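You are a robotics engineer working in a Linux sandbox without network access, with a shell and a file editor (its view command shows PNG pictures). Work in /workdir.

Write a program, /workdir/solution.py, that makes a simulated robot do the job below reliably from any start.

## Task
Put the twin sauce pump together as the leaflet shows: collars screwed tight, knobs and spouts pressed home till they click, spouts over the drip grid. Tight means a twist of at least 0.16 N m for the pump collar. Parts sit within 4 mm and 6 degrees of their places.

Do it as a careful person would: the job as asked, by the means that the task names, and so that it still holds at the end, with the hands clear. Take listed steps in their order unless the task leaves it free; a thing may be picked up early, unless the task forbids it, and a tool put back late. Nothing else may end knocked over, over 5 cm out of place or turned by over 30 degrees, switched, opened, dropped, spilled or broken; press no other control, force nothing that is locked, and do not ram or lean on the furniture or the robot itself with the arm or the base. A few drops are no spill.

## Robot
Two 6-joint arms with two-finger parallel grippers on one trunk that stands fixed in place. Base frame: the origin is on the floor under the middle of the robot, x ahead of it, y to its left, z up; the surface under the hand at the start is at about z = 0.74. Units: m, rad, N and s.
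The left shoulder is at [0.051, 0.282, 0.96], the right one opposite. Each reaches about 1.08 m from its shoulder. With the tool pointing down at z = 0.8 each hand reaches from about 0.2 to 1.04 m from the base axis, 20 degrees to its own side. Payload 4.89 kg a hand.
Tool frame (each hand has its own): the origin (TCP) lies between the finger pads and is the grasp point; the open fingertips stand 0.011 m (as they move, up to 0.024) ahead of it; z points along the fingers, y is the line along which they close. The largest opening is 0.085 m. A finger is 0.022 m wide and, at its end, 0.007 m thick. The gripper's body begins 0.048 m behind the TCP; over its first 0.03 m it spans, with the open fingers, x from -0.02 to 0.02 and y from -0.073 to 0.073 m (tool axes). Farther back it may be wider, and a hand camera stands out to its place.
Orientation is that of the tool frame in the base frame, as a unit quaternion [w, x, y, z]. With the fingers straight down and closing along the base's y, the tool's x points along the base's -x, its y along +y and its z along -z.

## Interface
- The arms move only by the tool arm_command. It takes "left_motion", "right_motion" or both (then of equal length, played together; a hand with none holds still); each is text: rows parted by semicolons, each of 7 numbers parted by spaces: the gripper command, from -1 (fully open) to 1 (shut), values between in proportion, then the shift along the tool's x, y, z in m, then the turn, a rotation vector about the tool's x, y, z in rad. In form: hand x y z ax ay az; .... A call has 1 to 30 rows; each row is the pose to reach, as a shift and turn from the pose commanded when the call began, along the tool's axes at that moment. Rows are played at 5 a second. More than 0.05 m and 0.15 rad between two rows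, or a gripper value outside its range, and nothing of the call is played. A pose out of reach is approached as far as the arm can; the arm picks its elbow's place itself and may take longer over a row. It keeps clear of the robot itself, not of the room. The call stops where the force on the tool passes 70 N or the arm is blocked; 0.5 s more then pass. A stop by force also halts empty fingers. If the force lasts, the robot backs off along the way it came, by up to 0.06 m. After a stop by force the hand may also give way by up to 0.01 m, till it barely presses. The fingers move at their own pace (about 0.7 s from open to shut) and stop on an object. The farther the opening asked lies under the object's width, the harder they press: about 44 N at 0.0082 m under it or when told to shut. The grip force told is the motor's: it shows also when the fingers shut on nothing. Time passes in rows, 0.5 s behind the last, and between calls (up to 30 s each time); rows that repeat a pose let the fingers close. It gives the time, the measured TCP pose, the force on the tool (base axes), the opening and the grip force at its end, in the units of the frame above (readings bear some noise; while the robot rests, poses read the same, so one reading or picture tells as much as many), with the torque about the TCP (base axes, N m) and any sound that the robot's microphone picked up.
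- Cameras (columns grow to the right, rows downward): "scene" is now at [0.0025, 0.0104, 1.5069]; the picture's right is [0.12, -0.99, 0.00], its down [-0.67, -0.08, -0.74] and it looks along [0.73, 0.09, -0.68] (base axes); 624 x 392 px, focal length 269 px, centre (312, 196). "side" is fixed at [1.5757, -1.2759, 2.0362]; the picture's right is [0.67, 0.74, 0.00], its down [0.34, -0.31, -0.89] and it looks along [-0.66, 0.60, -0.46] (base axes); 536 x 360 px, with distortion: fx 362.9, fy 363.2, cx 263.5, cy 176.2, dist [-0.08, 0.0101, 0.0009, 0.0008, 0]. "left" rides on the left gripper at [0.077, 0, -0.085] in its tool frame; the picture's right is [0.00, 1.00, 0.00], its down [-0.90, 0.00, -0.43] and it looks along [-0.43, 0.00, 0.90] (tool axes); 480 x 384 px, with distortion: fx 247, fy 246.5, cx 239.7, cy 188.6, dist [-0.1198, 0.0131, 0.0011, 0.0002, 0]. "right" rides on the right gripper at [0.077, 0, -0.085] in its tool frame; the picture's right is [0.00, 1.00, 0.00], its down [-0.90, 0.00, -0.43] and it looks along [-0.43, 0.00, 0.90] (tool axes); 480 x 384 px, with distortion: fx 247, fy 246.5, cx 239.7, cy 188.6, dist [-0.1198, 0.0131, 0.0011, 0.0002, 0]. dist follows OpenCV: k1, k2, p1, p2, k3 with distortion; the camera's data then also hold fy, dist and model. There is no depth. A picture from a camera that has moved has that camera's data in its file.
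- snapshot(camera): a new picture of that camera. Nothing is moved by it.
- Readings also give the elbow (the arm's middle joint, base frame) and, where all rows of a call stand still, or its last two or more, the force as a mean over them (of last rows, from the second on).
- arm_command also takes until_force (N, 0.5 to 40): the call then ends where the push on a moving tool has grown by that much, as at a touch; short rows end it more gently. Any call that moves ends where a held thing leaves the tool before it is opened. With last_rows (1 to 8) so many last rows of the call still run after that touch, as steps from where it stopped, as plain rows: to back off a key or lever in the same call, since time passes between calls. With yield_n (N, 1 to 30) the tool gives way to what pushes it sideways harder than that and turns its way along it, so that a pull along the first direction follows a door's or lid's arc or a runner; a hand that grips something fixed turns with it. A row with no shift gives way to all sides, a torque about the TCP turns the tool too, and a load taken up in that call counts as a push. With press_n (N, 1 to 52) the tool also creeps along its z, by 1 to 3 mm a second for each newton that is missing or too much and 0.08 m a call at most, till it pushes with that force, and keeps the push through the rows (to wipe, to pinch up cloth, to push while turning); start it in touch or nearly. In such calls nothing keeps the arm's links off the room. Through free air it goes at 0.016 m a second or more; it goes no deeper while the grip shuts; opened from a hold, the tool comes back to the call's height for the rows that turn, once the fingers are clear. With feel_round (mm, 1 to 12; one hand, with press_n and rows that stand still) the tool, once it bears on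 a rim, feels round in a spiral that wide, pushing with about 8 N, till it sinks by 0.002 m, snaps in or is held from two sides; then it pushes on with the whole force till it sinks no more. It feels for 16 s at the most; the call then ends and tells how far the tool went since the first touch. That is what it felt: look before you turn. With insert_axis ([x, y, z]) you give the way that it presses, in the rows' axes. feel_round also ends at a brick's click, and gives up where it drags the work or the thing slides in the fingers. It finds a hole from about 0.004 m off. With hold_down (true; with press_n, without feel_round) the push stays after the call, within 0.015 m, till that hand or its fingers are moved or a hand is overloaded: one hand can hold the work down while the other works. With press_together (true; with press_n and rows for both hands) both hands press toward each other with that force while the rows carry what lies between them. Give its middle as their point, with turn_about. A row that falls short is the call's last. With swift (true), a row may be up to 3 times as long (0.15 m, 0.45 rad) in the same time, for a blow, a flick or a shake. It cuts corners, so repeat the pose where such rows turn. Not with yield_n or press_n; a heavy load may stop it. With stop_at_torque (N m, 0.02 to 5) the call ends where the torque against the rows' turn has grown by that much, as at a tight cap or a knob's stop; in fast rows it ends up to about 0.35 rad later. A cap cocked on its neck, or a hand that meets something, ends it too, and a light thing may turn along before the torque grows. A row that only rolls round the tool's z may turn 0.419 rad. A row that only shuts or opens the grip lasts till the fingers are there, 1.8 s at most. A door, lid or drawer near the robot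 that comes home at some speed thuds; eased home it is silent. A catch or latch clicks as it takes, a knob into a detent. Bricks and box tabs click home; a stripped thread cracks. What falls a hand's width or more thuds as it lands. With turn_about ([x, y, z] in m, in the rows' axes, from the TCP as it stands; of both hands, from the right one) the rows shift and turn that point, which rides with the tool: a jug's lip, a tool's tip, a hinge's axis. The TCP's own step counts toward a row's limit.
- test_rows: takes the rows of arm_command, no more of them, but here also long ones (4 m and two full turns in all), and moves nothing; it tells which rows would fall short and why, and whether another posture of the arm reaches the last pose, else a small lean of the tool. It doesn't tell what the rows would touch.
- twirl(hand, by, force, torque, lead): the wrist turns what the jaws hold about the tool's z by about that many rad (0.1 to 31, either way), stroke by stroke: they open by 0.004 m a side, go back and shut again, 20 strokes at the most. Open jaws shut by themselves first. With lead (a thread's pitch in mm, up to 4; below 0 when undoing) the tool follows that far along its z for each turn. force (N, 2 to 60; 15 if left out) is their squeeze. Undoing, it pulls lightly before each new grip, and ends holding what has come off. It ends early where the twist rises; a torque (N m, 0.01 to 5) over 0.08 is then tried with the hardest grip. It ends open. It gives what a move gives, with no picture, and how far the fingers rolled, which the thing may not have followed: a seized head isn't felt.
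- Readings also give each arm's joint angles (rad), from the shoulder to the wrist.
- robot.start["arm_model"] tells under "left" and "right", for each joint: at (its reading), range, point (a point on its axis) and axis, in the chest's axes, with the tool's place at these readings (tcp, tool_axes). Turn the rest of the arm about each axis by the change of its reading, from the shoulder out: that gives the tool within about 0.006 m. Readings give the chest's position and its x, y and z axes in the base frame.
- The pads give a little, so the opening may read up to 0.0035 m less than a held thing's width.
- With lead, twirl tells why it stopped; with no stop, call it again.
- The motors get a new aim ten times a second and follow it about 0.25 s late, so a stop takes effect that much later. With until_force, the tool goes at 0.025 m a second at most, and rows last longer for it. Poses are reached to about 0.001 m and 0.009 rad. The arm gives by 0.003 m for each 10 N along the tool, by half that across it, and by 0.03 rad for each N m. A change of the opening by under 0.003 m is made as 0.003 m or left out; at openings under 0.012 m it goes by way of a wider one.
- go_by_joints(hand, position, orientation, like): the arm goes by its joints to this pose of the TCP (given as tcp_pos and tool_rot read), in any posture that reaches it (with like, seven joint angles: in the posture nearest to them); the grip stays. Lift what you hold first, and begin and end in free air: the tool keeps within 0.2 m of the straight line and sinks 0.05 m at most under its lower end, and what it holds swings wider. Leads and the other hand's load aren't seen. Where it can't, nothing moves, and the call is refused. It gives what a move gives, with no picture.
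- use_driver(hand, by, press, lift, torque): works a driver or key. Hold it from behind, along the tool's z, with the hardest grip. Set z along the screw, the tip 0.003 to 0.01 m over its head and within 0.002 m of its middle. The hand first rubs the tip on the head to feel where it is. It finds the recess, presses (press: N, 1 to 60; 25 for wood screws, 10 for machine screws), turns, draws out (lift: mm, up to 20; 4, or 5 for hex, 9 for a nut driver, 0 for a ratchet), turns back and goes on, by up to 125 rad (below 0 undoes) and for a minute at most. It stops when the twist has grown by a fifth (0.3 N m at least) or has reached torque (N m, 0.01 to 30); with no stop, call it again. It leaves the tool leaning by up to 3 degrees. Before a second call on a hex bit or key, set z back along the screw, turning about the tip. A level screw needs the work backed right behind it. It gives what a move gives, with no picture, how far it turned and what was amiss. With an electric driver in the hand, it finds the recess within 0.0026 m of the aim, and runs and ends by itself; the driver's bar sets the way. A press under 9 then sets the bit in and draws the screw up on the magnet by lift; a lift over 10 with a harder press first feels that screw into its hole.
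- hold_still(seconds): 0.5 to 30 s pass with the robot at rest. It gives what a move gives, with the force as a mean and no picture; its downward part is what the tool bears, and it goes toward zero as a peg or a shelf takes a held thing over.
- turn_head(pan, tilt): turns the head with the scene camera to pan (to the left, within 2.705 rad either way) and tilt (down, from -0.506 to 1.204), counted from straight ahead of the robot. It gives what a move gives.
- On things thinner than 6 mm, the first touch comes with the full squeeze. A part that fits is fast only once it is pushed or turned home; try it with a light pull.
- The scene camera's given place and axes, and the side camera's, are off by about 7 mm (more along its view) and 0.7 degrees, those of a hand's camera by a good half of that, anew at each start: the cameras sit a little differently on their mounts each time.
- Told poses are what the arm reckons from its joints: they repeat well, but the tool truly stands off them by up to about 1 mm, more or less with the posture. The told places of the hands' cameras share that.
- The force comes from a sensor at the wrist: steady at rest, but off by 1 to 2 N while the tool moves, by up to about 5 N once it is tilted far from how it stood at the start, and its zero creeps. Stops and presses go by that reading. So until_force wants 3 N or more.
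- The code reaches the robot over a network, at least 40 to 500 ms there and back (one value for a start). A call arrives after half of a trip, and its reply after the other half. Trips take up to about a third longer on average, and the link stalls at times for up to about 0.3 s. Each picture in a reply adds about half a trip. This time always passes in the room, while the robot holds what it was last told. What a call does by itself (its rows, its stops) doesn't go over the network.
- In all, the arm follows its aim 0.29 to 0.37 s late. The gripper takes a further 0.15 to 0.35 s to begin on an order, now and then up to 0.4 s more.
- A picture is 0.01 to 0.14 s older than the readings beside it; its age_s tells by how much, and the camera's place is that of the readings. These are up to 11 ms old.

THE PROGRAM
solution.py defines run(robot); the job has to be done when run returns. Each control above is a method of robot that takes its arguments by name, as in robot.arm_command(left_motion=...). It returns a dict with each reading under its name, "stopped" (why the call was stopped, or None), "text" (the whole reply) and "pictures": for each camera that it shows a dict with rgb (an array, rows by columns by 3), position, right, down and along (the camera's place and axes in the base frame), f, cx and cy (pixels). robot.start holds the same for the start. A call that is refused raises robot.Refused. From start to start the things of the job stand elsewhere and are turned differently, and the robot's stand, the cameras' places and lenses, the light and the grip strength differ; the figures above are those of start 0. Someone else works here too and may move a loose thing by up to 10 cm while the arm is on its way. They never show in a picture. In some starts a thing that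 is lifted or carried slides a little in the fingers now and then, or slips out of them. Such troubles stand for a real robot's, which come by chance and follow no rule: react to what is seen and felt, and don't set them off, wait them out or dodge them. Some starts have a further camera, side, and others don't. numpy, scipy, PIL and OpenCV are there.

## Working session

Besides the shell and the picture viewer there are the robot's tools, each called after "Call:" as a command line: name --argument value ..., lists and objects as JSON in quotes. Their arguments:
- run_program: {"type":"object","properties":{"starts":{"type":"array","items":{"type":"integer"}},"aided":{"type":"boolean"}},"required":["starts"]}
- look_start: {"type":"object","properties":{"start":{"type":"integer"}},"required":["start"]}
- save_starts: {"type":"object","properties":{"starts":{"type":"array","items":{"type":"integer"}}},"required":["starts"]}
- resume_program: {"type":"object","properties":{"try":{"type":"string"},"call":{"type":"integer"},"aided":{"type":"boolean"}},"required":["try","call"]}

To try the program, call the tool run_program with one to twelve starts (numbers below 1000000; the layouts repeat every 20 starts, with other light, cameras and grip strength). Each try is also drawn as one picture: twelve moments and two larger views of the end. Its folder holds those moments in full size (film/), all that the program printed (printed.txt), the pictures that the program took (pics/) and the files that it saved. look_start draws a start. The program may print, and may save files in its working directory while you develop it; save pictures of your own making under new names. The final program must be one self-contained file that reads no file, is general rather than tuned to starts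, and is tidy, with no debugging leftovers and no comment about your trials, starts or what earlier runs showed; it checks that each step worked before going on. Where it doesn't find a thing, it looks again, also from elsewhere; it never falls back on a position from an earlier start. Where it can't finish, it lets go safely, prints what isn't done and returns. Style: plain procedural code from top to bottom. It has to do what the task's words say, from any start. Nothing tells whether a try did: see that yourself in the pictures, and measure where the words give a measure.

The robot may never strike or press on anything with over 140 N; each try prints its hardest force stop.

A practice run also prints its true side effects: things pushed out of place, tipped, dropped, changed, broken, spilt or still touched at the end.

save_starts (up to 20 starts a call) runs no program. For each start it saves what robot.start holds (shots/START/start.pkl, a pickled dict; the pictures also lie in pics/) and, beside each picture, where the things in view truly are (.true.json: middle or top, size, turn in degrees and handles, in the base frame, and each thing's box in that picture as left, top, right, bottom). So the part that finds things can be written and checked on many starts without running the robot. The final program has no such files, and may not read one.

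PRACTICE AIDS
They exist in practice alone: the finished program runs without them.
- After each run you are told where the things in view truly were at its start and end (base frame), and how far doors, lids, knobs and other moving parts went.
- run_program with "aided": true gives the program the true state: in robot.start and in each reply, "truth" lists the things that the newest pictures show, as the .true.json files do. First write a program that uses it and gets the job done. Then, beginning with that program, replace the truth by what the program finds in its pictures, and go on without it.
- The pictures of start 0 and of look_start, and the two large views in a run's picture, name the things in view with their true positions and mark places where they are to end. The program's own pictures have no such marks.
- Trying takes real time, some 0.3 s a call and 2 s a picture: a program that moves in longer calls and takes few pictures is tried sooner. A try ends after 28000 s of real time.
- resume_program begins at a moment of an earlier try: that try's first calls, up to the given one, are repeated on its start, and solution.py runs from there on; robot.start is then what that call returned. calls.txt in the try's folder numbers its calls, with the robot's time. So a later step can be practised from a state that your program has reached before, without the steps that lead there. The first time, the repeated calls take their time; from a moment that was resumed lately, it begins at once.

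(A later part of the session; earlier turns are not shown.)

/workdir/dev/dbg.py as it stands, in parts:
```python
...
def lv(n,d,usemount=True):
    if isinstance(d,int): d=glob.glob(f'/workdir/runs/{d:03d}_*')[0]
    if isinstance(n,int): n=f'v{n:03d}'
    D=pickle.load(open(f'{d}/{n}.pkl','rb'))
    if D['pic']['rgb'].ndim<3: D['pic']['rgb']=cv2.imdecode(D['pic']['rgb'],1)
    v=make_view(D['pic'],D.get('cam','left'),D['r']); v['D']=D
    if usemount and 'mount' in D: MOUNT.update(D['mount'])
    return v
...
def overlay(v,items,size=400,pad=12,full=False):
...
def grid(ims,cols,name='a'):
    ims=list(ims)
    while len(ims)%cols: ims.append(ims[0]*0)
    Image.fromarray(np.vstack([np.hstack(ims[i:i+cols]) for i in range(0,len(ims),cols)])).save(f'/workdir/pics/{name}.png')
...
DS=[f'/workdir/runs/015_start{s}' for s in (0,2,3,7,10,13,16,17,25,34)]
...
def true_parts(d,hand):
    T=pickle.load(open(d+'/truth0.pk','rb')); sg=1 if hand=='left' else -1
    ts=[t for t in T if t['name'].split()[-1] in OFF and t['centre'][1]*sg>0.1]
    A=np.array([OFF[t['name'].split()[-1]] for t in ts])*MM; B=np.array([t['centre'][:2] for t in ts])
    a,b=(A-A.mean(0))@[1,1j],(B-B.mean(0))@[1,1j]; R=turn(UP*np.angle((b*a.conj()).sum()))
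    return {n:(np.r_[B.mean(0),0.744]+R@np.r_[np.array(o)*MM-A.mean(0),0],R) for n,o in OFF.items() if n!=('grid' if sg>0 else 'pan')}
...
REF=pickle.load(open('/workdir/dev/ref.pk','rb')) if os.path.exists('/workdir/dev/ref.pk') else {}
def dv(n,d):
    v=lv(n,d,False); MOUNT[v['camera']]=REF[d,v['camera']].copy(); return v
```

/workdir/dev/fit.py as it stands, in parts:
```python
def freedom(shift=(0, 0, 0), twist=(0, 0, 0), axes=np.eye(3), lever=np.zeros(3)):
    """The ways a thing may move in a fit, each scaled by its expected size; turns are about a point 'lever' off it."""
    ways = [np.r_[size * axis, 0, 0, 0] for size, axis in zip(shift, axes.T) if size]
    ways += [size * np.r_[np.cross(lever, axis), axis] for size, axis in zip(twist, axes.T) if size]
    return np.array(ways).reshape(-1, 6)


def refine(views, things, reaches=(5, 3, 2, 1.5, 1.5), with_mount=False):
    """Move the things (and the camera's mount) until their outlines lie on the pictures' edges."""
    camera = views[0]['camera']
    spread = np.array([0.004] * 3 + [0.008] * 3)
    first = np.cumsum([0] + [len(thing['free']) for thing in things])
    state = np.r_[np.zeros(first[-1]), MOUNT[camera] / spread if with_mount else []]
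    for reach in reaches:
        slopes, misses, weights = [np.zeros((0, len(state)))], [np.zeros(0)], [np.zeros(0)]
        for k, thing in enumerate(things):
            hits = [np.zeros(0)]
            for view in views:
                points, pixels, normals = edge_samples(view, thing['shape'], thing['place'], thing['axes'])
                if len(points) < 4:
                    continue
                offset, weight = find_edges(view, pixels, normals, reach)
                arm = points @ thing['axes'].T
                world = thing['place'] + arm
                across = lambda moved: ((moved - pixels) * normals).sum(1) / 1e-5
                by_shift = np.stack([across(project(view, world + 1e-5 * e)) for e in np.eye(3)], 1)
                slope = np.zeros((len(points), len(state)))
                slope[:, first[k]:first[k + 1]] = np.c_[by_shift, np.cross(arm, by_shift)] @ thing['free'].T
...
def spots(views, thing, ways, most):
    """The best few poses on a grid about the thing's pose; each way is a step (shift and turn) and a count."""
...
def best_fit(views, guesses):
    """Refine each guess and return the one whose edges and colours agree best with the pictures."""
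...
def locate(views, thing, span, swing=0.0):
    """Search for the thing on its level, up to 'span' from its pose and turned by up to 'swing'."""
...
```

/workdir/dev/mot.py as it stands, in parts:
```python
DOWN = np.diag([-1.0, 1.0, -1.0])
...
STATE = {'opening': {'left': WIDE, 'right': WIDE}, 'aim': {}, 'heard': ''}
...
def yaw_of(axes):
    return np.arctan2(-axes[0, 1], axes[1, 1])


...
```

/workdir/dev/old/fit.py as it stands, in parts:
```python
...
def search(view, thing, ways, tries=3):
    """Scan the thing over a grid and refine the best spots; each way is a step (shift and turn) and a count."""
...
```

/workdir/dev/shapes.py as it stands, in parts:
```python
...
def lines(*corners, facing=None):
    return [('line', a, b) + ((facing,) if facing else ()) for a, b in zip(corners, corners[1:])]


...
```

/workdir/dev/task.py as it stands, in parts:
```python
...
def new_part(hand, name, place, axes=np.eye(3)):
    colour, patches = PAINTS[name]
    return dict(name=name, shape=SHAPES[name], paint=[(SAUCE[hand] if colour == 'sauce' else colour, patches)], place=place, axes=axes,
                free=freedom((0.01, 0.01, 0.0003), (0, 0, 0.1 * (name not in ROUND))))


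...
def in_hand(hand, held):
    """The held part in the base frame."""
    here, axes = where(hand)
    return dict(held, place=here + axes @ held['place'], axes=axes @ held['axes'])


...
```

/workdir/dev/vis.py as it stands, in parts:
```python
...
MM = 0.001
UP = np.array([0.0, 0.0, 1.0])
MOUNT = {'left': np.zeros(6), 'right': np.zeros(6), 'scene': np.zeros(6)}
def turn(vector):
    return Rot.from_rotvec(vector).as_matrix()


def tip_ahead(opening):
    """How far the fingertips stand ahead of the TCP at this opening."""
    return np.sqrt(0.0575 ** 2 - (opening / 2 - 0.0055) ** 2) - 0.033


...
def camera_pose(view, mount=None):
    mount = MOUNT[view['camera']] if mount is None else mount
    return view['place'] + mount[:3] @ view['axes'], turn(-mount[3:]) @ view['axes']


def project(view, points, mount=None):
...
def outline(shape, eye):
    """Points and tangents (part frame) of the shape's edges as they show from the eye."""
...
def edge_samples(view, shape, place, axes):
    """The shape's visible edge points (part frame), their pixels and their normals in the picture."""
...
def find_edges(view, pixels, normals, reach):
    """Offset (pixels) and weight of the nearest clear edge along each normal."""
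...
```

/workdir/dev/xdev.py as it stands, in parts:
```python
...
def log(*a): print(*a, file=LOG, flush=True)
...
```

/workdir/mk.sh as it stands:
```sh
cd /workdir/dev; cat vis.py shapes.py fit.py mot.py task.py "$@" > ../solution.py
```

```bash
cd /workdir; sed -n '/STEP left pan/,$p' runs/017_start0/log.txt | grep -v "look v" | sed -e "s/stopped in row.*//" -e "s/{'until_force': \([0-9]\)}/uf\1/" | cut -c1-200
```

```text
STEP left pan call 61 t 131.8
    locate pan 0.008 [686.9 354.8 744. ] [0.  0.  0.3] s 0.26 m 0.26 n 95 | true [0.685, 0.355, 0.754] yaw -90.0 tilt 0 z [0.744, 0.764]
     66 left uf5 [682.4 453.9 813.6] F [-0.1, 0.5, -0.1] o 0.0209 g 0.1  
    locate pan 0.008 [687.1 354.7 744. ] [0. 0. 0.] s 0.32 m 0.32 n 64 | true [0.685, 0.355, 0.754] yaw -90.0 tilt 0 z [0.744, 0.764]
     69 left uf5 [682.7 453.  778.3] F [-0.3, 0.3, -0.3] o 0.0209 g 0.1  
  take (array([  2.7, -98.5,  34.5]), array(0.0029), array(39.), array([  0. , -11.5,   0. ]))
  grip [-1.   0.   3.5] [ -0.  -11.5   0. ] s 0.30 n 28 reck [669.6  58.  786.2] | true [0.668, 0.058, 0.795] yaw -92.0 tilt 1 z [0.784, 0.806]
     76 left uf5 [669.5 156.7 803.3] F [0.2, 0.7, -0.7] o 0.0029 g 39.3  
     82 left uf5 [669.6 155.8 795.4] F [0.6, -0.2, -0.3] o 0.0029 g 38.9 
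      foot [-71.   -0.7  21.4]
     86 left uf5 [622.7  60.6 778.5] F [0.0, 0.7, 0.2] o 0.0852 g 0.1  
     87 left uf4 [631.4  59.7 778.6] F [-2.9, 0.6, 0.3] o 0.0852 g 0.2  
  seat [ 1.6  1.1 -0.4] [0.2 0.  0.3] s 0.27 n 104 | true [0.673, 0.056, 0.767] yaw -93.0 tilt 2 z [0.754, 0.781]
STEP right grid call 92 t 178.2
    locate grid 0.008 [ 684.4 -255.3  744.2] [0.  0.  0.2] s 0.60 m 0.60 n 120 | true [0.685, -0.255, 0.76] yaw -90.0 tilt 0 z [0.744, 0.776]
     97 right uf5 [ 679.2 -255.4  826.6] F [0.3, -0.1, 0.0] o 0.0295 g 0.1  
    locate grid 0.008 [ 684.4 -255.4  744.3] [0.  0.  0.1] s 0.54 m 0.54 n 120 | true [0.685, -0.255, 0.76] yaw -90.0 tilt 0 z [0.744, 0.776]
     100 right uf5 [ 679.8 -255.7  784.5] F [-0.1, 0.2, 0.5] o 0.0295 g 0.0  
  take (array([ 3.3,  0.1, 40.2]), array(0.012), array(44.), array([  0. , -11.5,   0.1]))
  grip [ 0.4  0.3 -1.1] [-0.1 -0.3 -0.2] s 0.77 n 63 reck [671.5  55.3 799.1] | true [0.672, 0.055, 0.814] yaw -92.0 tilt 0 z [0.798, 0.831]
     108 right uf5 [666.5  55.5 822.3] F [0.3, -0.2, -1.1] o 0.012 g 44.0  
     114 right uf5 [668.   56.  804.1] F [0.0, 0.1, -1.1] o 0.012 g 44.0 
      foot [-66.7  -0.1  23.7]
     115 right {'press_n': 8, 'insert_axis': [0.19702434174862907, 0.004772735001190162, 0.9803869795948567], 'feel_round': 4} [669.7  58.  797.9] F [-1.4, -0.4, 1.5] o 0.012 g 43.5 
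      foot [-65.2   1.8  17.5]
  seat [ 2.8  0.2 -3. ] [-1.5 -1.7 -1.2] s 0.31 n 120 | true [0.674, 0.058, 0.774] yaw -93.0 tilt 0 z [0.758, 0.79]
STEP left cylinder call 121 t 227.4
    locate cylinder 0.008 [910.8 442.6 744.5] [0.  0.  0.1] s 0.61 m 0.61 n 168 | true [0.91, 0.44, 0.788] yaw -90.0 tilt 0 z [0.744, 0.832]
     127 left uf5 [910.7 442.8 848.3] F [0.5, -0.1, 0.5] o 0.0624 g 0.0  
  take (array([ -0. ,  -0.3, 104. ]), array(0.0444), array(44.), array([0., 0., 0.]))
  grip [-0.3  0.   2. ] [ 0.   1.1 -0. ] s 0.26 n 161 reck [792.2 117.4 911.2] | true [0.791, 0.116, 0.955] yaw -93.0 tilt 2 z [0.91, 1.0]
    locate station 0.004 [740.7  54.5 740.3] [ 0.   0.  -2.6] s 0.56 m 0.56 n 373 | true [0.74, 0.052, 0.815] yaw -93.0 tilt 0 z [0.74, 0.891]
     134 left uf5 [793.5 117.  999.6] F [0.3, -0.3, -0.7] o 0.0444 g 43.9  
     135 left uf5 [793.9 115.6 910.6] F [0.8, -2.9, 0.1] o 0.0444 g 43.7 
      foot [50.2 63.7 66.3]
  seat [0.3 0.5 0.5] [-0.2 -0.  -0. ] s 0.33 n 168 | true [0.793, 0.115, 0.848] yaw -93.0 tilt 0 z [0.804, 0.892]
STEP right cylinder call 141 t 261.6
    locate cylinder 0.008 [ 909.9 -169.8  744.2] [0.  0.  0.5] s 0.69 m 0.69 n 169 | true [0.91, -0.17, 0.788] yaw -90.0 tilt 0 z [0.744, 0.832]
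     147 right uf5 [ 909.9 -170.2  848.5] F [-0.1, 0.3, 0.6] o 0.0624 g 0.0  
  take (array([ -0.2,   0. , 104.5]), array(0.0444), array(43.2), array([ 0., -0.,  0.]))
  grip [0.1 0.6 0.2] [-0.  -0.1  0. ] s 0.65 n 162 reck [787.  -13.5 912.2] | true [0.787, -0.013, 0.956] yaw -93.0 tilt 0 z [0.912, 1.0]
    locate station 0.004 [739.8  52.8 740.6] [ 0.   0.  -2.8] s 0.55 m 0.55 n 502 | true [0.74, 0.052, 0.815] yaw -93.0 tilt 0 z [0.74, 0.891]
     154 right uf5 [786.3 -14.8 999.8] F [0.1, 0.5, 0.3] o 0.0444 g 42.9  
     160 right uf5 [787.  -15.3 909.5] F [-0.1, -0.2, 1.0] o 0.0444 g 43.6 
      foot [ 50.3 -65.3  64.3]
  seat [-0.5 -0.1 -0.2] [-0.1  0.3 -0. ] s 0.44 n 169 | true [0.787, -0.015, 0.848] yaw -93.0 tilt 0 z [0.804, 0.892]
STEP left ball call 166 t 300.0
    locate ball 0.008 [752.2 356.9 744. ] [0.  0.  0.1] s 0.37 m 0.37 n 40 | true [0.75, 0.355, 0.753] yaw -90.0 tilt 0 z [0.744, 0.763]
     171 left uf5 [752.2 357.6 810.8] F [0.4, -0.3, 0.1] o 0.0372 g 0.1  
    locate ball 0.008 [752.7 356.9 744. ] [0.  0.  0.1] s 0.29 m 0.29 n 40 | true [0.75, 0.355, 0.753] yaw -90.0 tilt 0 z [0.744, 0.763]
     174 left uf5 [753.1 357.6 773.9] F [0.6, -0.2, 0.5] o 0.0372 g 0.1  
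  take (array([ 0.5, -0. , 30.2]), array(0.0187), array(43.8), array([0., 0., 0.]))
  grip [-0.3 -0.   0.2] [ 0. -0. -0.] s 0.14 n 40 reck [792.1 116.2 914.8] | true [0.789, 0.116, 0.925] yaw -92.0 tilt 1 z [0.915, 0.934]
    locate station 0.004 [740.9  54.4 740.9] [ 0.   0.  -2.6] s 0.48 m 0.48 n 175 | true [0.74, 0.052, 0.815] yaw -93.0 tilt 0 z [0.74, 0.891]
     181 left uf5 [794.5 117.7 930.8] F [0.1, -0.1, -0.1] o 0.0187 g 43.7  
     184 left uf5 [794.7 116.5 920.5] F [0.0, 0.2, -0.1] o 0.0187 g 43.8  
      foot [ 50.5  64.8 149.5]
     185 left {} [794.7 116.5 920.5] F [-0.1, -0.1, -0.1] o 0.0281 g 0.2  ['heard: thud']
  seat [-1.3  0.4 -0.5] [-0.  -0.6 -0. ] s 0.10 n 40 | true [0.75, -0.255, 0.753] yaw -90.0 tilt 0 z [0.744, 0.763]
STEP right ball call 190 t 333.7
    locate ball 0.008 [ 750.4 -254.6  744. ] [0.  0.  0.5] s 0.46 m 0.48 n 40 | true [0.75, -0.255, 0.753] yaw -90.0 tilt 0 z [0.744, 0.763]
     195 right uf5 [ 750.1 -255.   811.2] F [0.1, 0.7, 0.7] o 0.0365 g 0.1  
    locate ball 0.008 [ 750.4 -254.9  744. ] [0.  0.  0.5] s 0.52 m 0.55 n 40 | true [0.75, -0.255, 0.753] yaw -90.0 tilt 0 z [0.744, 0.763]
     198 right uf5 [ 750.9 -255.2  774.3] F [-0.1, 1.0, 0.6] o 0.0365 g 0.0  
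  take (array([ 0.1,  0. , 29.6]), array(0.0187), array(43.7), array([0., 0., 0.]))
  grip [-3.9 -0.4  6.9] [ 0.  11.4  0. ] s 0.16 n 40 reck [788.6 -14.5 917.6] | true [0.788, -0.014, 0.928] yaw -93.0 tilt 1 z [0.918, 0.937]
    locate station 0.004 [740.5  52.8 740.9] [ 0.   0.  -2.9] s 0.52 m 0.52 n 378 | true [0.74, 0.052, 0.815] yaw -93.0 tilt 0 z [0.74, 0.891]
     205 right uf5 [787.3 -14.4 930.6] F [0.3, 1.1, 0.1] o 0.0187 g 43.3  
     211 right uf5 [786.9 -14.5 919.5] F [0.3, 0.8, 0.2] o 0.0187 g 43.1  
      foot [ 49.3 -64.8 149. ]
  seat [-1.4 -0.3 -0.6] [ 0.  -0.6 -0. ] s 0.18 n 40 
STEP left spring call 217 t 370.5
    locate spring 0.008 [831.5 444.1 744. ] [0.  0.  0.1] s 0.26 m 0.30 n 71 | true [0.83, 0.441, 0.766] yaw -90.0 tilt 0 z [0.744, 0.789]
     222 left uf5 [832.2 444.1 837.9] F [0.3, -0.3, 0.2] o 0.0461 g 0.2  
    locate spring 0.008 [831.  444.3 744. ] [0.  0.  0.1] s 0.25 m 0.29 n 72 | true [0.83, 0.441, 0.766] yaw -90.0 tilt 0 z [0.744, 0.789]
     225 left uf5 [831.2 444.7 800.8] F [0.5, 0.1, -0.1] o 0.0461 g 0.1  
  take (array([ 0.1, -0.3, 56.9]), array(0.0281), array(43.6), array([0., 0., 0.]))
  grip [7.7 0.1 4.3] [-0.   3.7  0. ] s 0.25 n 60 reck [791.5 117.1 914.9] | true [0.791, 0.117, 0.938] yaw -93.0 tilt 2 z [0.915, 0.961]
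    locate station 0.004 [740.7  54.6 740.5] [ 0.   0.  -2.7] s 0.53 m 0.53 n 261 | true [0.74, 0.052, 0.815] yaw -93.0 tilt 0 z [0.74, 0.891]
     232 left uf5 [793.6 117.3 957. ] F [0.2, 0.3, -0.7] o 0.0281 g 43.5  
     238 left uf5 [793.9 116.8 919.3] F [-0.5, -0.2, -0.4] o 0.0281 g 43.7  
      foot [ 49.9  64.9 121.9]
  seat [-0.8  1.1 -0.4] [-0.2 -1.1  0. ] s 0.12 n 72 | true [0.792, 0.115, 0.83] yaw -94.0 tilt 0 z [0.808, 0.853]
STEP right spring call 244 t 408.6
    locate spring 0.008 [ 830.3 -168.6  744. ] [0.  0.  0.5] s 0.22 m 0.32 n 72 | true [0.83, -0.17, 0.766] yaw -90.0 tilt 0 z [0.744, 0.789]
     249 right uf5 [ 830.4 -169.5  837.1] F [0.2, 0.4, 0.6] o 0.0461 g 0.0  
    locate spring 0.008 [ 830.5 -168.9  744. ] [0.  0.  0.5] s 0.21 m 0.32 n 73 | true [0.83, -0.17, 0.766] yaw -90.0 tilt 0 z [0.744, 0.789]
     252 right uf5 [ 830.5 -169.3  800.6] F [0.3, 0.5, 0.4] o 0.0461 g 0.0  
  take (array([-0.3, -0.1, 56.6]), array(0.0276), array(43.8), array([0., 0., 0.]))
  grip [-2.2  0.6  3. ] [-0.1 -3.3  0. ] s 0.52 n 44 reck [788.5 -14.3 917.9] | true [0.788, -0.014, 0.94] yaw -92.0 tilt 0 z [0.918, 0.963]
    locate station 0.004 [740.2  52.5 740.6] [ 0.   0.  -2.7] s 0.56 m 0.56 n 457 | true [0.74, 0.052, 0.815] yaw -93.0 tilt 0 z [0.74, 0.891]
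     259 right uf5 [787.3 -15.1 956.8] F [0.0, 0.5, -0.1] o 0.0276 g 43.5  
     262 right uf5 [787.4 -15.1 919.7] F [0.0, 0.5, 0.5] o 0.0276 g 43.5  
      foot [ 50.  -65.2 122.5]
  seat [-0.9 -0.1 -0.4] [ 0.  -1.2  0. ] s 0.12 n 72 | true [0.786, -0.015, 0.83] yaw -91.0 tilt 0 z [0.808, 0.853]
STEP left plunger call 268 t 443.9
    locate plunger 0.008 [911.1 358.4 744. ] [0.  0.  0.1] s 0.39 m 0.39 n 130 | true [0.91, 0.355, 0.791] yaw -90.0 tilt 0 z [0.744, 0.839]
     274 left uf5 [910.9 359.  840.9] F [0.4, 0.0, 0.0] o 0.0305 g 0.0  
  take (array([-0. , -0.4, 96.6]), array(0.012), array(43.4), array([0., 0., 0.]))
  grip [10.   0.3 -5.9] [-0.1 11.2 -0. ] s 0.27 n 74 reck [792.2 118.8 915.7] | true [0.791, 0.119, 0.963] yaw -93.0 tilt 0 z [0.915, 1.011]
    locate station 0.004 [740.3  54.8 740.5] [ 0.   0.  -2.6] s 0.55 m 0.55 n 298 | true [0.74, 0.052, 0.815] yaw -93.0 tilt 0 z [0.74, 0.891]
     281 left uf5 [793.7 117.5 997.6] F [0.2, 0.1, -0.3] o 0.012 g 44.1  
     287 left uf5 [793.9 116.1 949.7] F [-0.2, -1.8, 0.5] o 0.012 g 43.4 
      foot [ 51.   64.  112.6]
  seat [0.  1.4 0.1] [-0.   0.8 -0. ] s 0.28 n 129 | true [0.793, 0.116, 0.9] yaw -93.0 tilt 0 z [0.853, 0.948]
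STEP right plunger call 292 t 479.6
    locate plunger 0.008 [ 909.6 -254.6  744.1] [0.  0.  0.5] s 0.53 m 0.53 n 129 | true [0.91, -0.255, 0.791] yaw -90.0 tilt 0 z [0.744, 0.839]
     298 right uf5 [ 909.4 -254.4  840.8] F [0.0, 0.5, 0.2] o 0.0305 g 0.2  
  take (array([-0.8,  0. , 96.7]), array(0.012), array(43.9), array([ 0., -0.,  0.]))
  grip [0.1 0.4 0.1] [-0.1 -0.3 -0. ] s 0.57 n 77 reck [789.6 -13.  919. ] | true [0.79, -0.013, 0.967] yaw -93.0 tilt 0 z [0.919, 1.014]
    locate station 0.004 [739.9  52.8 740.6] [ 0.   0.  -2.8] s 0.59 m 0.59 n 490 | true [0.74, 0.052, 0.815] yaw -93.0 tilt 0 z [0.74, 0.891]
     305 right uf5 [786.7 -13.9 996.8] F [0.3, 0.5, -0.3] o 0.012 g 43.7  
     311 right uf5 [786.3 -14.8 949.5] F [0.3, 0.8, 1.2] o 0.012 g 44.0 
      foot [ 49.6 -65.3 112.2]
  seat [ 0. -0.  0.] [-0.1 -0.  -0. ] s 0.29 n 129 | true [0.786, -0.015, 0.9] yaw -93.0 tilt 0 z [0.853, 0.948]
STEP left collar call 316 t 516.0
    locate collar 0.008 [830.1 358.7 743.9] [0.  0.  0.1] s 0.42 m 0.42 n 86 | true [0.83, 0.356, 0.752] yaw -90.0 tilt 0 z [0.744, 0.76]
     321 left uf5 [830.4 359.1 810.4] F [0.2, -0.5, -0.2] o 0.0739 g 0.0  
    locate collar 0.008 [830.4 358.6 743.9] [0.  0.  0.1] s 0.39 m 0.39 n 88 | true [0.83, 0.356, 0.752] yaw -90.0 tilt 0 z [0.744, 0.76]
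     324 left uf5 [830.1 358.3 771.1] F [0.1, 0.1, 0.7] o 0.0739 g 0.2  
  take (array([-0.2, -0. , 27.4]), array(0.0559), array(44.), array([ 0.,  0., -0.]))
  grip [ 4.3  0.6 -5.8] [-0.   8.1 -0. ] s 0.26 n 81 reck [792.2 117.6 971.2] | true [0.792, 0.118, 0.979] yaw -93.0 tilt 0 z [0.971, 0.987]
    locate station 0.004 [740.5  54.8 740.2] [ 0.   0.  -2.7] s 0.53 m 0.53 n 282 | true [0.74, 0.052, 0.815] yaw -93.0 tilt 0 z [0.74, 0.891]
     331 left uf5 [793.7 116.7 982.9] F [0.6, -0.1, -0.3] o 0.0559 g 43.8  
     337 left uf5 [793.3 116.7 916. ] F [0.1, -0.2, 1.1] o 0.0559 g 44.1 
      foot [ 50.1  64.5 148.4]
     338 left {'hand': 'left', 'by': 16, 'force': 20, 'torque': 0.25, 'lead': 3} [792.9 114.2 911.6] F [0.2, -0.2, -0.4] o 0.0696 g 0.0 the twist at the wrist rose to the torque asked for ['fingers ro
  seat [ 0.4 -0.1 -0.6] [-0.  -1.6 -0. ] s 0.45 n 86 | true [0.793, 0.114, 0.888] yaw 109.0 tilt 0 z [0.88, 0.896]
STEP right collar call 343 t 621.7
    locate collar 0.008 [ 829.8 -254.5  743.8] [0.  0.  0.5] s 0.57 m 0.57 n 88 | true [0.793, 0.114, 0.888] yaw 109.0 tilt 0 z [0.88, 0.896]
     348 right uf5 [ 829.  -253.6  810.4] F [-0.2, 1.3, -0.3] o 0.0744 g 0.0  
    locate collar 0.008 [ 829.9 -255.   743.7] [0.  0.  0.5] s 0.53 m 0.53 n 88 | true [0.793, 0.114, 0.888] yaw 109.0 tilt 0 z [0.88, 0.896]
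     351 right uf5 [ 829.9 -255.3  770.5] F [-0.2, 1.1, 0.2] o 0.0744 g 0.1  
  take (array([-0.3, -0. , 27. ]), array(0.0559), array(43.5), array([0., 0., 0.]))
  grip [-0.1  0.3  0. ] [-0.   1.1 -0. ] s 0.56 n 85 reck [790.1 -14.1 973.9] | true [0.793, 0.114, 0.888] yaw 109.0 tilt 0 z [0.88, 0.896]
    locate station 0.004 [740.1  52.6 740.6] [ 0.   0.  -2.7] s 0.63 m 0.63 n 316 | true [0.74, 0.052, 0.815] yaw -93.0 tilt 0 z [0.74, 0.891]
     358 right uf5 [786.9 -14.5 982.6] F [-0.1, 1.0, 0.1] o 0.0559 g 44.0  
     364 right uf5 [787.1 -15.7 913. ] F [0.6, 0.8, 0.3] o 0.0559 g 43.8 
      foot [ 50.2 -65.8 145.4]
     365 right {'hand': 'right', 'by': 16, 'force': 20, 'torque': 0.25, 'lead': 3} [786.7 -15.6 909.1] F [-0.3, 1.0, -0.3] o 0.0691 g 0.1 the twist at the wrist rose to the torque asked for ['fingers 
END 365 715.6
```

```bash
cd /workdir/dev; grep -E "fingers ro" ../runs/017_start0/log.txt | sed 's/.*asked for//' ; cat > q.py <<'E'
exec(open('dbg.py').read())
import re
def grips(d):
    L=open(d+'/log.txt').read().split('\n'); out=[]
    for i,l in enumerate(L):
        if l.startswith('STEP'): hand,name=l.split()[1:3]
        if 'look v' in l: n=int(l.split()[1][1:])
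        if l.startswith('  take (array'): loc=np.array(eval(re.search(r'array\((\[.*?\])',l).group(1)))*MM; A=turn(np.radians(eval(re.findall(r'array\((\[.*?\])',l)[1])))@DOWN
        if l.startswith('  grip'): out.append((hand,name,n,dict(new_part(hand,name,loc),axes=A.T@(turn(yaw_of(A)*UP))),l))
    return out
if __name__=='__main__':
    ims=[]
    for hand,name,n,held,l in grips('/workdir/runs/017_start0'):
        v=lv(n,17); STATE['reply']=v['D']['r']
        ims.append(overlay(v,[in_hand(hand,held)],390,25))
    grid(ims,4)
E
python3 q.py
```

```text
 ['fingers rolled: 14.434', 'strokes: 7']
 ['fingers rolled: 12.113', 'strokes: 7']
```

View /workdir/pics/a.png

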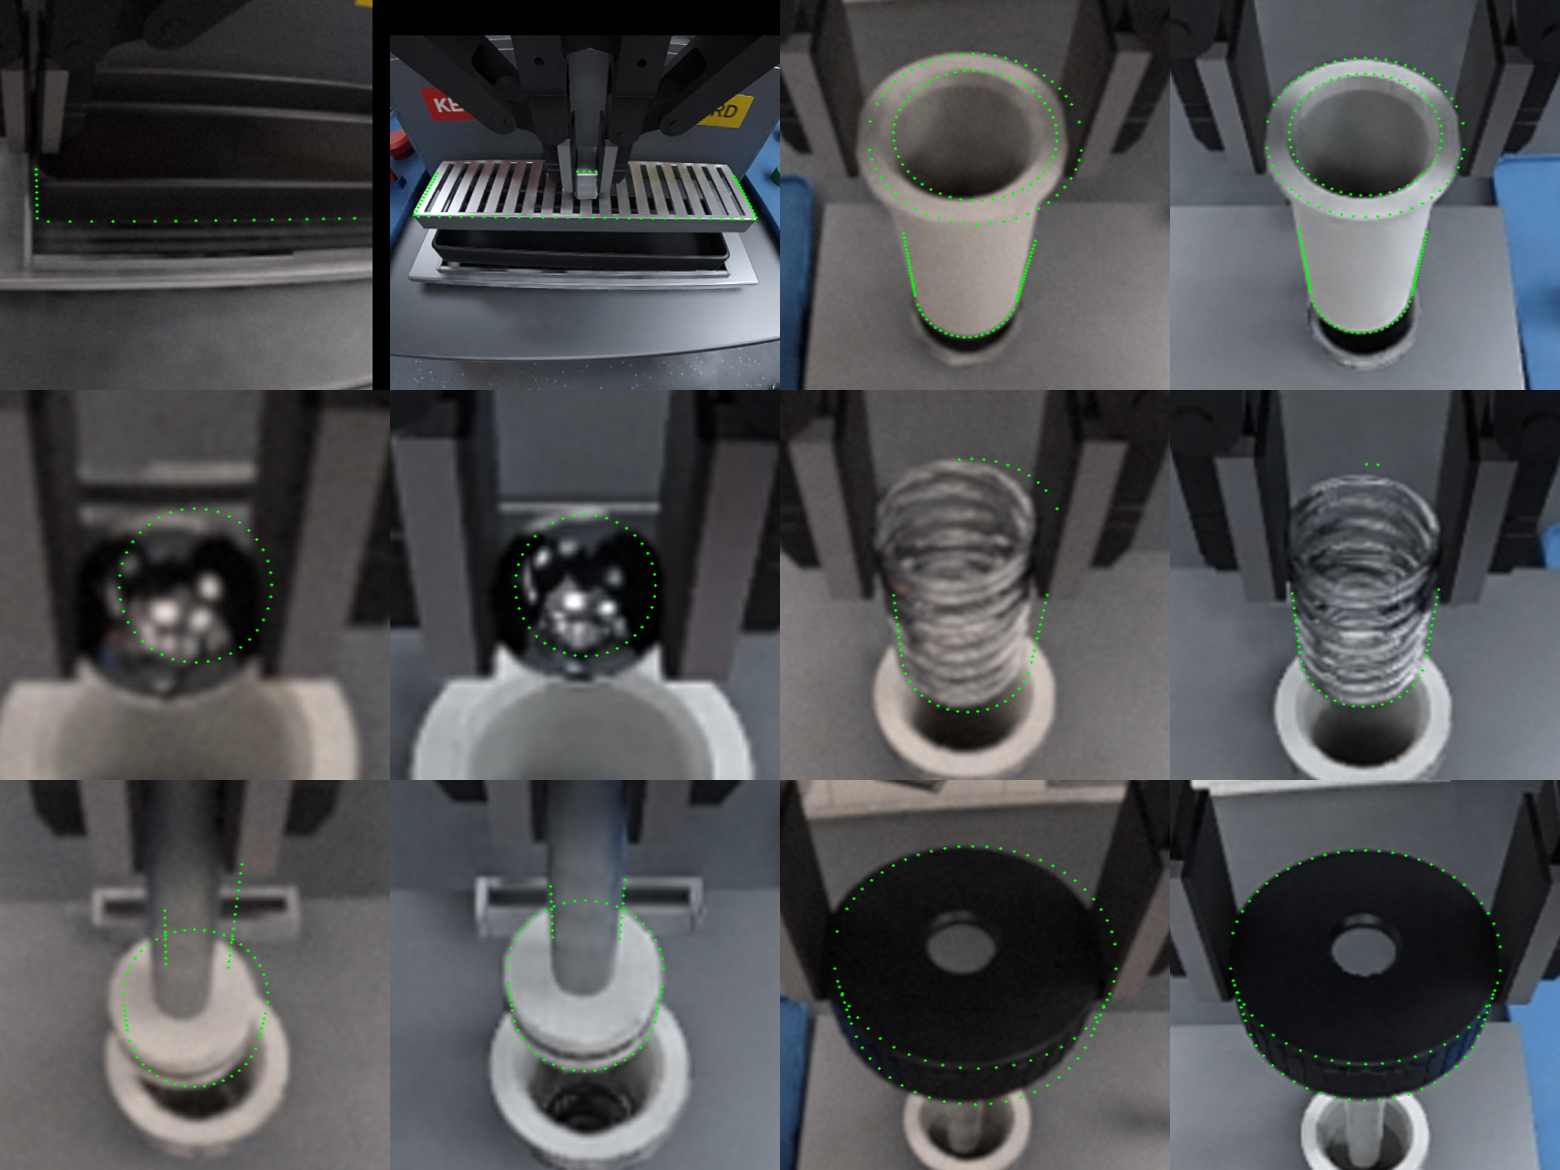

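```bash
cd /workdir/dev; cat > q.py <<'E'
exec(open('dbg.py').read())
def fingers(v,s,x0=-11,x1=11,dz=0,dy=0,L=30):
    h=v['opening']/2/MM+dy; t=tip_ahead(v['opening'])/MM+dz
    return lines((x0,s*h,t-L),(x0,s*h,t),(x1,s*h,t),(x1,s*h,t-L))
ims=[]
for d,n in ((DS[0],2),(DS[0],20),(DS[3],2),(DS[5],21)):
    v=dv(n,d); tool=v.pop('tool')
    for s in (1,-1): ims.append(overlay(v,[(fingers(v,s),*tool)],390,14))
grid(ims,4)
E
python3 q.py
```

```text
(no output)
```

View /workdir/pics/a.png

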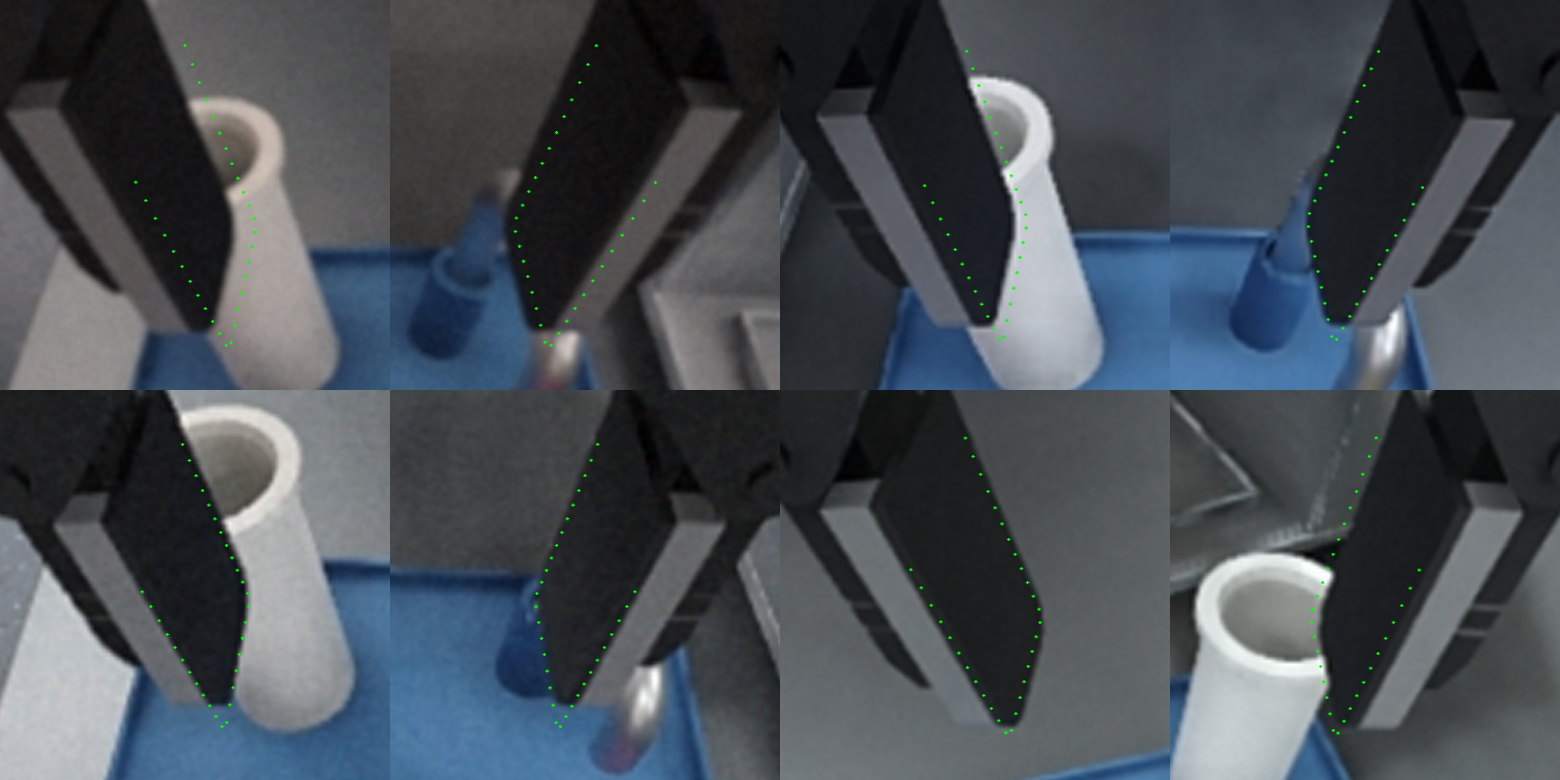

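```bash
cd /workdir/dev; cat > t8.py <<'E'
exec(open('dbg.py').read())
def fingers(v,g):
    h=v['opening']/2/MM; t=tip_ahead(v['opening'])/MM; dz,dy,y1,y2,L,xf=g
    sh=[]
    for s in (1,-1):
        sh+=lines((xf,s*(h+dy),t+dz-25),(xf,s*(h+dy),t+dz-3))+lines((xf+3,s*(h+dy),t+dz),(8,s*(h+dy),t+dz))
        sh+=lines((11,s*(h+y1),t+dz-34),(11,s*(h+y1),t+dz-6))+lines((11,s*(h+y2),t+dz-34),(11,s*(h+y2),t+dz-6))
        sh+=lines((11,s*(h+1.5),t+dz-L),(11,s*(h+6),t+dz-L))+lines((11,s*(h+1),t+dz),(11,s*(h+6),t+dz))
    return sh
cams=[]
for d in DS:
  for hand,o in (('left',0),('right',18)):
    V=[dv(o+n,d) for n in range(1,6)]
    v=dict(V[1]); tool=v.pop('tool'); v['image']=np.mean([w['image'] for w in V],0); v['rgb']=v['image'].astype(np.uint8)
    cams.append((d,hand,v,tool))
g=np.array([-1,0,0.8,7.2,38,-11.]); T=np.zeros((20,3))
for it in range(4):
    obs=[]
    for k,(d,hand,v,tool) in enumerate(cams):
        MOUNT[hand]=REF[d,hand]
        t=dict(shape=fingers(v,g),paint=[],place=tool[0]+tool[1]@T[k]*MM,axes=tool[1],free=freedom((.003,)*3))
        t=best_fit([v],spots([v],t,[(0.0007*np.eye(6)[0],5),(0.0007*np.eye(6)[1],5)],1)) if it==0 else best_fit([v],[t])
        T[k]=(t['place']-tool[0])@tool[1]/MM
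        pts,px,nr=edge_samples(v,t['shape'],t['place'],t['axes']); off,w=find_edges(v,px,nr,2)
        obs.append((px+off[:,None]*nr,nr,w))
    def res(x):
        out=[]
        for k,(d,hand,v,tool) in enumerate(cams):
            pts=outline(fingers(v,x[:6]),np.zeros(3))[0]+x[6:].reshape(-1,3)[k]*MM
            px,nr,w=obs[k]
            if len(pts)!=len(px): print('n'); 
            out.append(((project(v,tool[0]+pts@tool[1].T,REF[d,hand])-px)*nr).sum(1)*w)
        return np.r_[np.concatenate(out),0.3*x[6:]]
    x=least_squares(res,np.r_[g,T.ravel()],loss='cauchy',f_scale=0.3,diff_step=1e-5).x; g=x[:6]; T=x[6:].reshape(-1,3)
    print(g.round(2),T.mean(0).round(2),T.std(0).round(2))
print(T.round(1).tolist())
ims=[]
for k in (0,1,6,11):
    d,hand,v,tool=cams[k]; MOUNT[hand]=REF[d,hand]
    for s in (0,1): ims.append(overlay(v,[(fingers(v,g)[6*s:6*s+6],tool[0]+tool[1]@T[k]*MM,tool[1])],390,14))
grid(ims,4)
E
sed -i 's/t+dz-25),(xf,s\*(h+dy),t+dz-3)/t+dz-24),(xf,s*(h+dy),t+dz-3)/; s/lines((xf+3,s\*(h+dy),t+dz),(8,/lines((-8,s*(h+dy),t+dz),(8,/' t8.py; python3 t8.py
```

```text
[  0.18   0.26   1.36   6.65  37.91 -11.34] [ 0.13 -0.06  0.05] [1.13 0.97 0.6 ]
[-2.000e-02  1.700e-01  1.430e+00  6.590e+00  3.761e+01 -1.112e+01] [ 0.09 -0.05  0.04] [1.13 0.97 0.58]
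[ -0.24   0.07   1.43   6.58  37.38 -10.91] [ 0.09 -0.05  0.04] [1.13 0.98 0.58]
[-3.600e-01  1.000e-02  1.430e+00  6.580e+00  3.727e+01 -1.080e+01] [ 0.09 -0.05  0.04] [1.13 0.98 0.58]
[[-0.1, 2.3, -0.3], [0.1, 1.0, -0.8], [2.1, -1.6, -0.1], [0.2, -0.0, -0.5], [-1.9, -0.4, -0.6], [-0.1, -0.3, 0.4], [-1.6, -0.2, 0.0], [0.0, 0.2, 1.4], [2.3, 0.8, 0.1], [0.7, 0.0, 0.5], [-1.4, 0.6, -0.4], [-0.2, -0.2, 0.6], [2.1, -0.5, -0.1], [0.3, 0.3, 0.3], [-0.2, -1.8, -0.3], [-0.0, -0.5, 0.5], [1.0, 1.4, -0.5], [-0.1, -0.3, 1.0], [-1.3, -1.7, -0.8], [-0.3, -0.4, 0.4]]
```

View /workdir/pics/a.png

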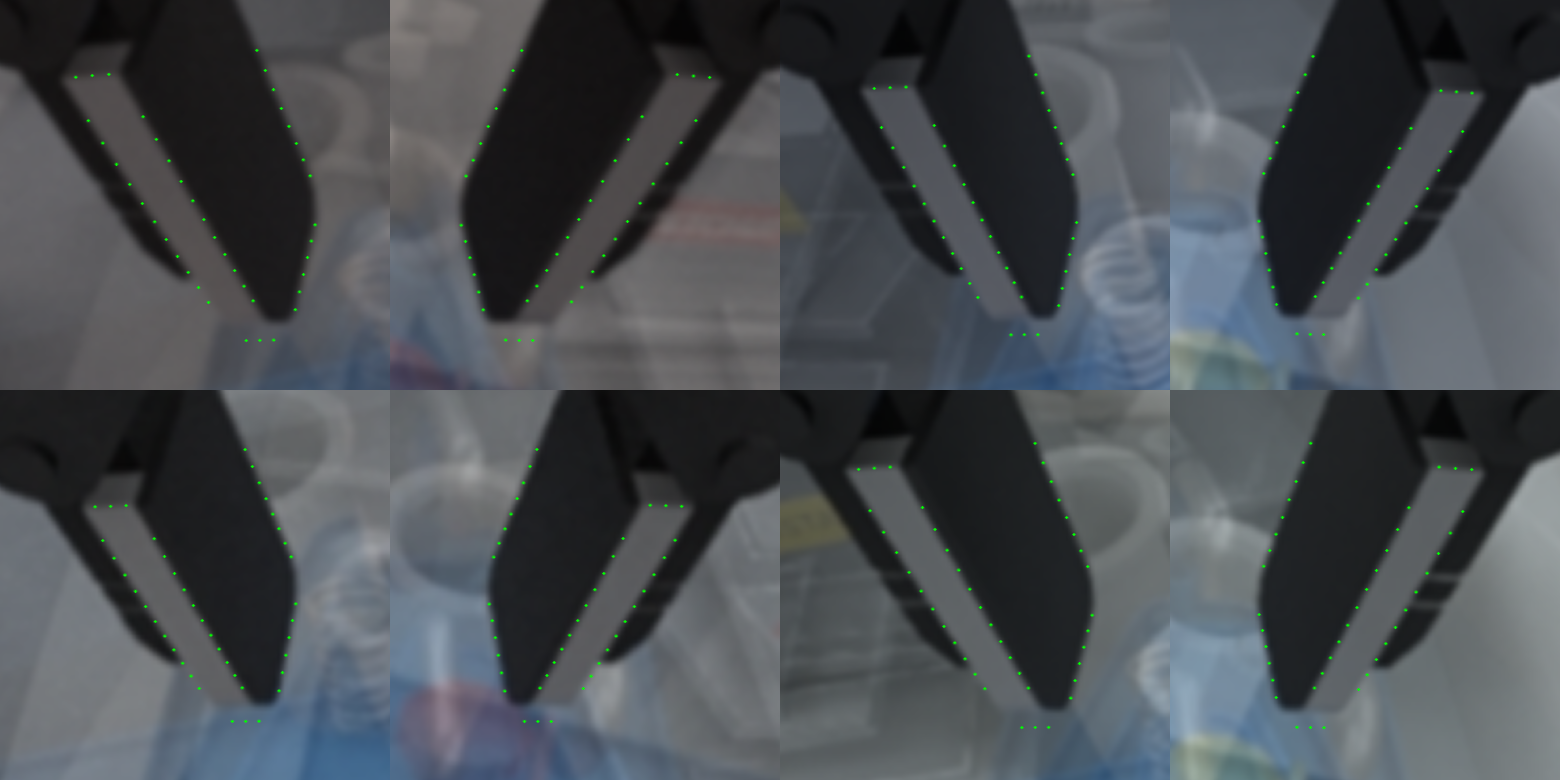

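```bash
cd /workdir/dev; python3 - <<'E'
s=open('fit.py').read()
s=s.replace("            for view in views:\n                points, pixels, normals = edge_samples(view, thing['shape'], thing['place'], thing['axes'])\n                if len(points) < 4","            for view in thing.get('views', views):\n                points, pixels, normals = edge_samples(view, thing['shape'], thing['place'], thing['axes'])\n                if len(points) < 4")
open('fit.py','w').write(s)
s=open('shapes.py').read()
s+='''FINGERS = []
for y in (1, -1):
    FINGERS += lines((-10.8, 42.6 * y, -13.5), (-10.8, 42.6 * y, 7.5)) + lines((-8, 42.6 * y, 10.5), (8, 42.6 * y, 10.5))
    FINGERS += lines((11, 44 * y, -23), (11, 44 * y, 4.5)) + lines((11, 49.2 * y, -23), (11, 49.2 * y, 0)) + lines((11, 44 * y, -26.7), (11, 48.6 * y, -26.7))
'''
open('shapes.py','w').write(s)
E
python3 -c "
exec(open('dbg.py').read())
print(tip_ahead(0.0852))"
cat > t9.py <<'E'
exec(open('dbg.py').read())
def finger_thing(V):
    v=dict(V[0]); tool=v.pop('tool'); v['image']=np.mean([w['image'] for w in V],0); v['rgb']=v['image'].astype(np.uint8); v['maps']={}
    return dict(shape=FINGERS,paint=[],place=tool[0],axes=tool[1],free=freedom((.003,)*3),views=[v]*6)
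for d in DS:
  for hand,o in (('left',0),('right',18)):
    V=[dv(o+n,d) for n in range(1,17)]; P=true_parts(d,hand)
    f=finger_thing(V[:5]); p0=f['place']; f=locate(f['views'][:1],f,0.004); T=f['place']-p0
    place,axes=camera_pose(V[0]); MOUNT[hand]=MOUNT[hand]+np.r_[-V[0]['axes']@T,0,0,0]
    f.update(place=p0,free=freedom())
    names=('cylinder','ring','plunger','collar','knob')
    th=[new_part(hand,n,*P[n]) for n in names]
    refine([V[0],V[1],V[4]],th+[f],(3,2,1.5,1.5),True)
    out=[]
    for k in (2,3,5):
        ss=[locate([V[k]],t,0.006) for t in th]; ss=[s['place']-t['place'] for s,t in zip(ss,th) if s['score']>.3 and s['count']>30]
        out.append((np.median(ss,0)[:2]/MM).round(1) if ss else None)
    print(d[-7:],hand,'T',(T/MM).round(1),'dm',((MOUNT[hand]-REF[d,hand])/MM).round(1),'off',(np.mean([t['place']-P[t['name']][0] for t in th],0)/MM).round(1),round(f['match'],2),'yaw',*out)
E
python3 t9.py
```

```text
0.010929944229420549
_start0 left T [0.4 2.4 0.4] dm [-2.6 -0.6  0.1  0.   0.9 -1. ] off [-0.2  0.3 -0.1] 0.67 yaw [3. 1.] [-1.9  2.3] [-1.8  3.1]
_start0 right T [-0.6  1.   0.6] dm [-1.2  0.2  0.8 -0.9  1.1 -0.8] off [ 0.1 -0.5 -0. ] 0.74 yaw [0.3 0.9] [-1.4  0.1] [-0.2  1.5]
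_start2 left T [-1.6 -1.8 -0.3] dm [ 1.7  1.8  0.4  2.3  0.  -0.7] off [-0.4  0.   0.1] 0.76 yaw [-2.5 -0.1] [ 0.7 -2.3] [ 0.8 -3.3]
_start2 right T [-0.4 -0.4  0.6] dm [ 0.3 -0.   0.7 -1.4  0.3 -0.6] off [-0.2  0.6 -0. ] 0.75 yaw [-0.5  0. ] [ 0.2 -0.8] [-1.3  0.3]
_start3 left T [1.8 0.2 0.7] dm [ 0.2 -2.1 -0.1 -2.1 -2.1  1.5] off [ 0.1 -0.9 -0.1] 0.66 yaw [ 1.7 -1.4] [0.7 1.8] [0.6 2. ]
_start3 right T [ 0.3  0.1 -0.9] dm [-0.2  0.2 -1.   0.5  0.7 -0.9] off [ 0.3 -0.5  0. ] 0.73 yaw [ 0.1 -0. ] [0.  0.2] [0.9 0.4]
_start7 left T [ 1.6 -0.1 -0.4] dm [ 0.  -1.5 -1.  -2.3  0.2 -0.9] off [ 0.6 -0.4 -0. ] 0.75 yaw [ 0.9 -1.2] [0.6 1. ] [1.4 1.5]
_start7 right T [-0.4  0.2 -1.2] dm [-0.3  1.  -1.   2.   0.5 -0. ] off [0.3 1.1 0.1] 0.72 yaw [-0.5  0.5] [-0.6 -0. ] [0.6 0.8]
start10 left T [-2.6  0.9 -0.1] dm [-1.   2.6  1.   2.8  0.3 -0.3] off [-0.2 -0.   0. ] 0.71 yaw [-0.8  2.3] [-2.6 -1.3] [-2.9 -1.4]
start10 right T [-1.1 -0.1 -0.3] dm [ 0.1  1.1  0.2 -0.1  0.1 -0.1] off [ 0.1 -0.   0. ] 0.72 yaw [-0.9  0.9] [-0.9 -1.6] [-1.1  1.1]
start13 left T [1.9 0.3 0.2] dm [-0.5 -1.9 -0.6 -1.5  1.6  0.2] off [ 0.4  0.1 -0.1] 0.76 yaw [ 1.5 -1.7] [1.1 1.5] [1.7 1.6]
start13 right T [ 0.1 -0.5 -1.2] dm [ 0.2  0.6 -1.2  2.6  1.6 -2. ] off [0.2 0.1 0.1] 0.74 yaw [-0. -1.] [ 0.7 -0.4] [ 1.  -0.1]
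start16 left T [-1.8 -0.7 -0.5] dm [ 0.7  1.8  0.4 -1.2  0.8  1.8] off [ 0.8 -0.6 -0. ] 0.65 yaw [-2.8  1.1] [-0.9 -2.6] [-1.1 -3.1]
start16 right T [-0.8  0.1 -0.1] dm [-0.3  0.8  0.2  0.7  1.3 -1.2] off [-0.1  0.8  0. ] 0.73 yaw [-0.6  0.5] [-0.5 -0.6] [-0.6  0.9]
start17 left T [ 0.4 -1.5 -0.1] dm [ 1.4 -0.3 -0.3  0.5  1.  -0.6] off [-0.1 -0.1 -0. ] 0.73 yaw [-1.2 -1.7] [ 1.8 -0.8] [ 2.2 -1.1]
start17 right T [ 0.1 -0.5 -1.1] dm [ 0.3  0.5 -0.9  2.2  0.6 -2.7] off [ 0.3 -0.7  0.1] 0.71 yaw [-0.2 -0.6] [0.4 0.1] [0.7 0.4]
start25 left T [-0.9  1.5  0.3] dm [-1.6  0.7  0.6  0.1  1.1 -0.6] off [-0.2 -0.7 -0. ] 0.72 yaw [0.8 1.5] [-1.9  0.1] [-2.4  1. ]
start25 right T [-0.1  0.2 -0.7] dm [ 0.1  0.5 -0.6  1.6 -2.2  1.1] off [-0.2 -0.9  0.1] 0.73 yaw [0.5 0.6] [-0.3  0.6] [1.  0.7]
start34 left T [ 1.5 -1.8  0.1] dm [ 1.6 -1.6 -0.4 -2.   1.2 -2.7] off [ 0.4 -0.2 -0.1] 0.74 yaw [-1.  -2.5] [ 2.4 -0.1] [ 2.6 -0. ]
start34 right T [ 0.2  0.1 -0.2] dm [-0.2 -0.1 -0.3  0.1  0.4 -0.6] off [ 0.3 -0.9 -0. ] 0.72 yaw [ 0.1 -0.1] [0.  0.3] [0.6 0.2]
```

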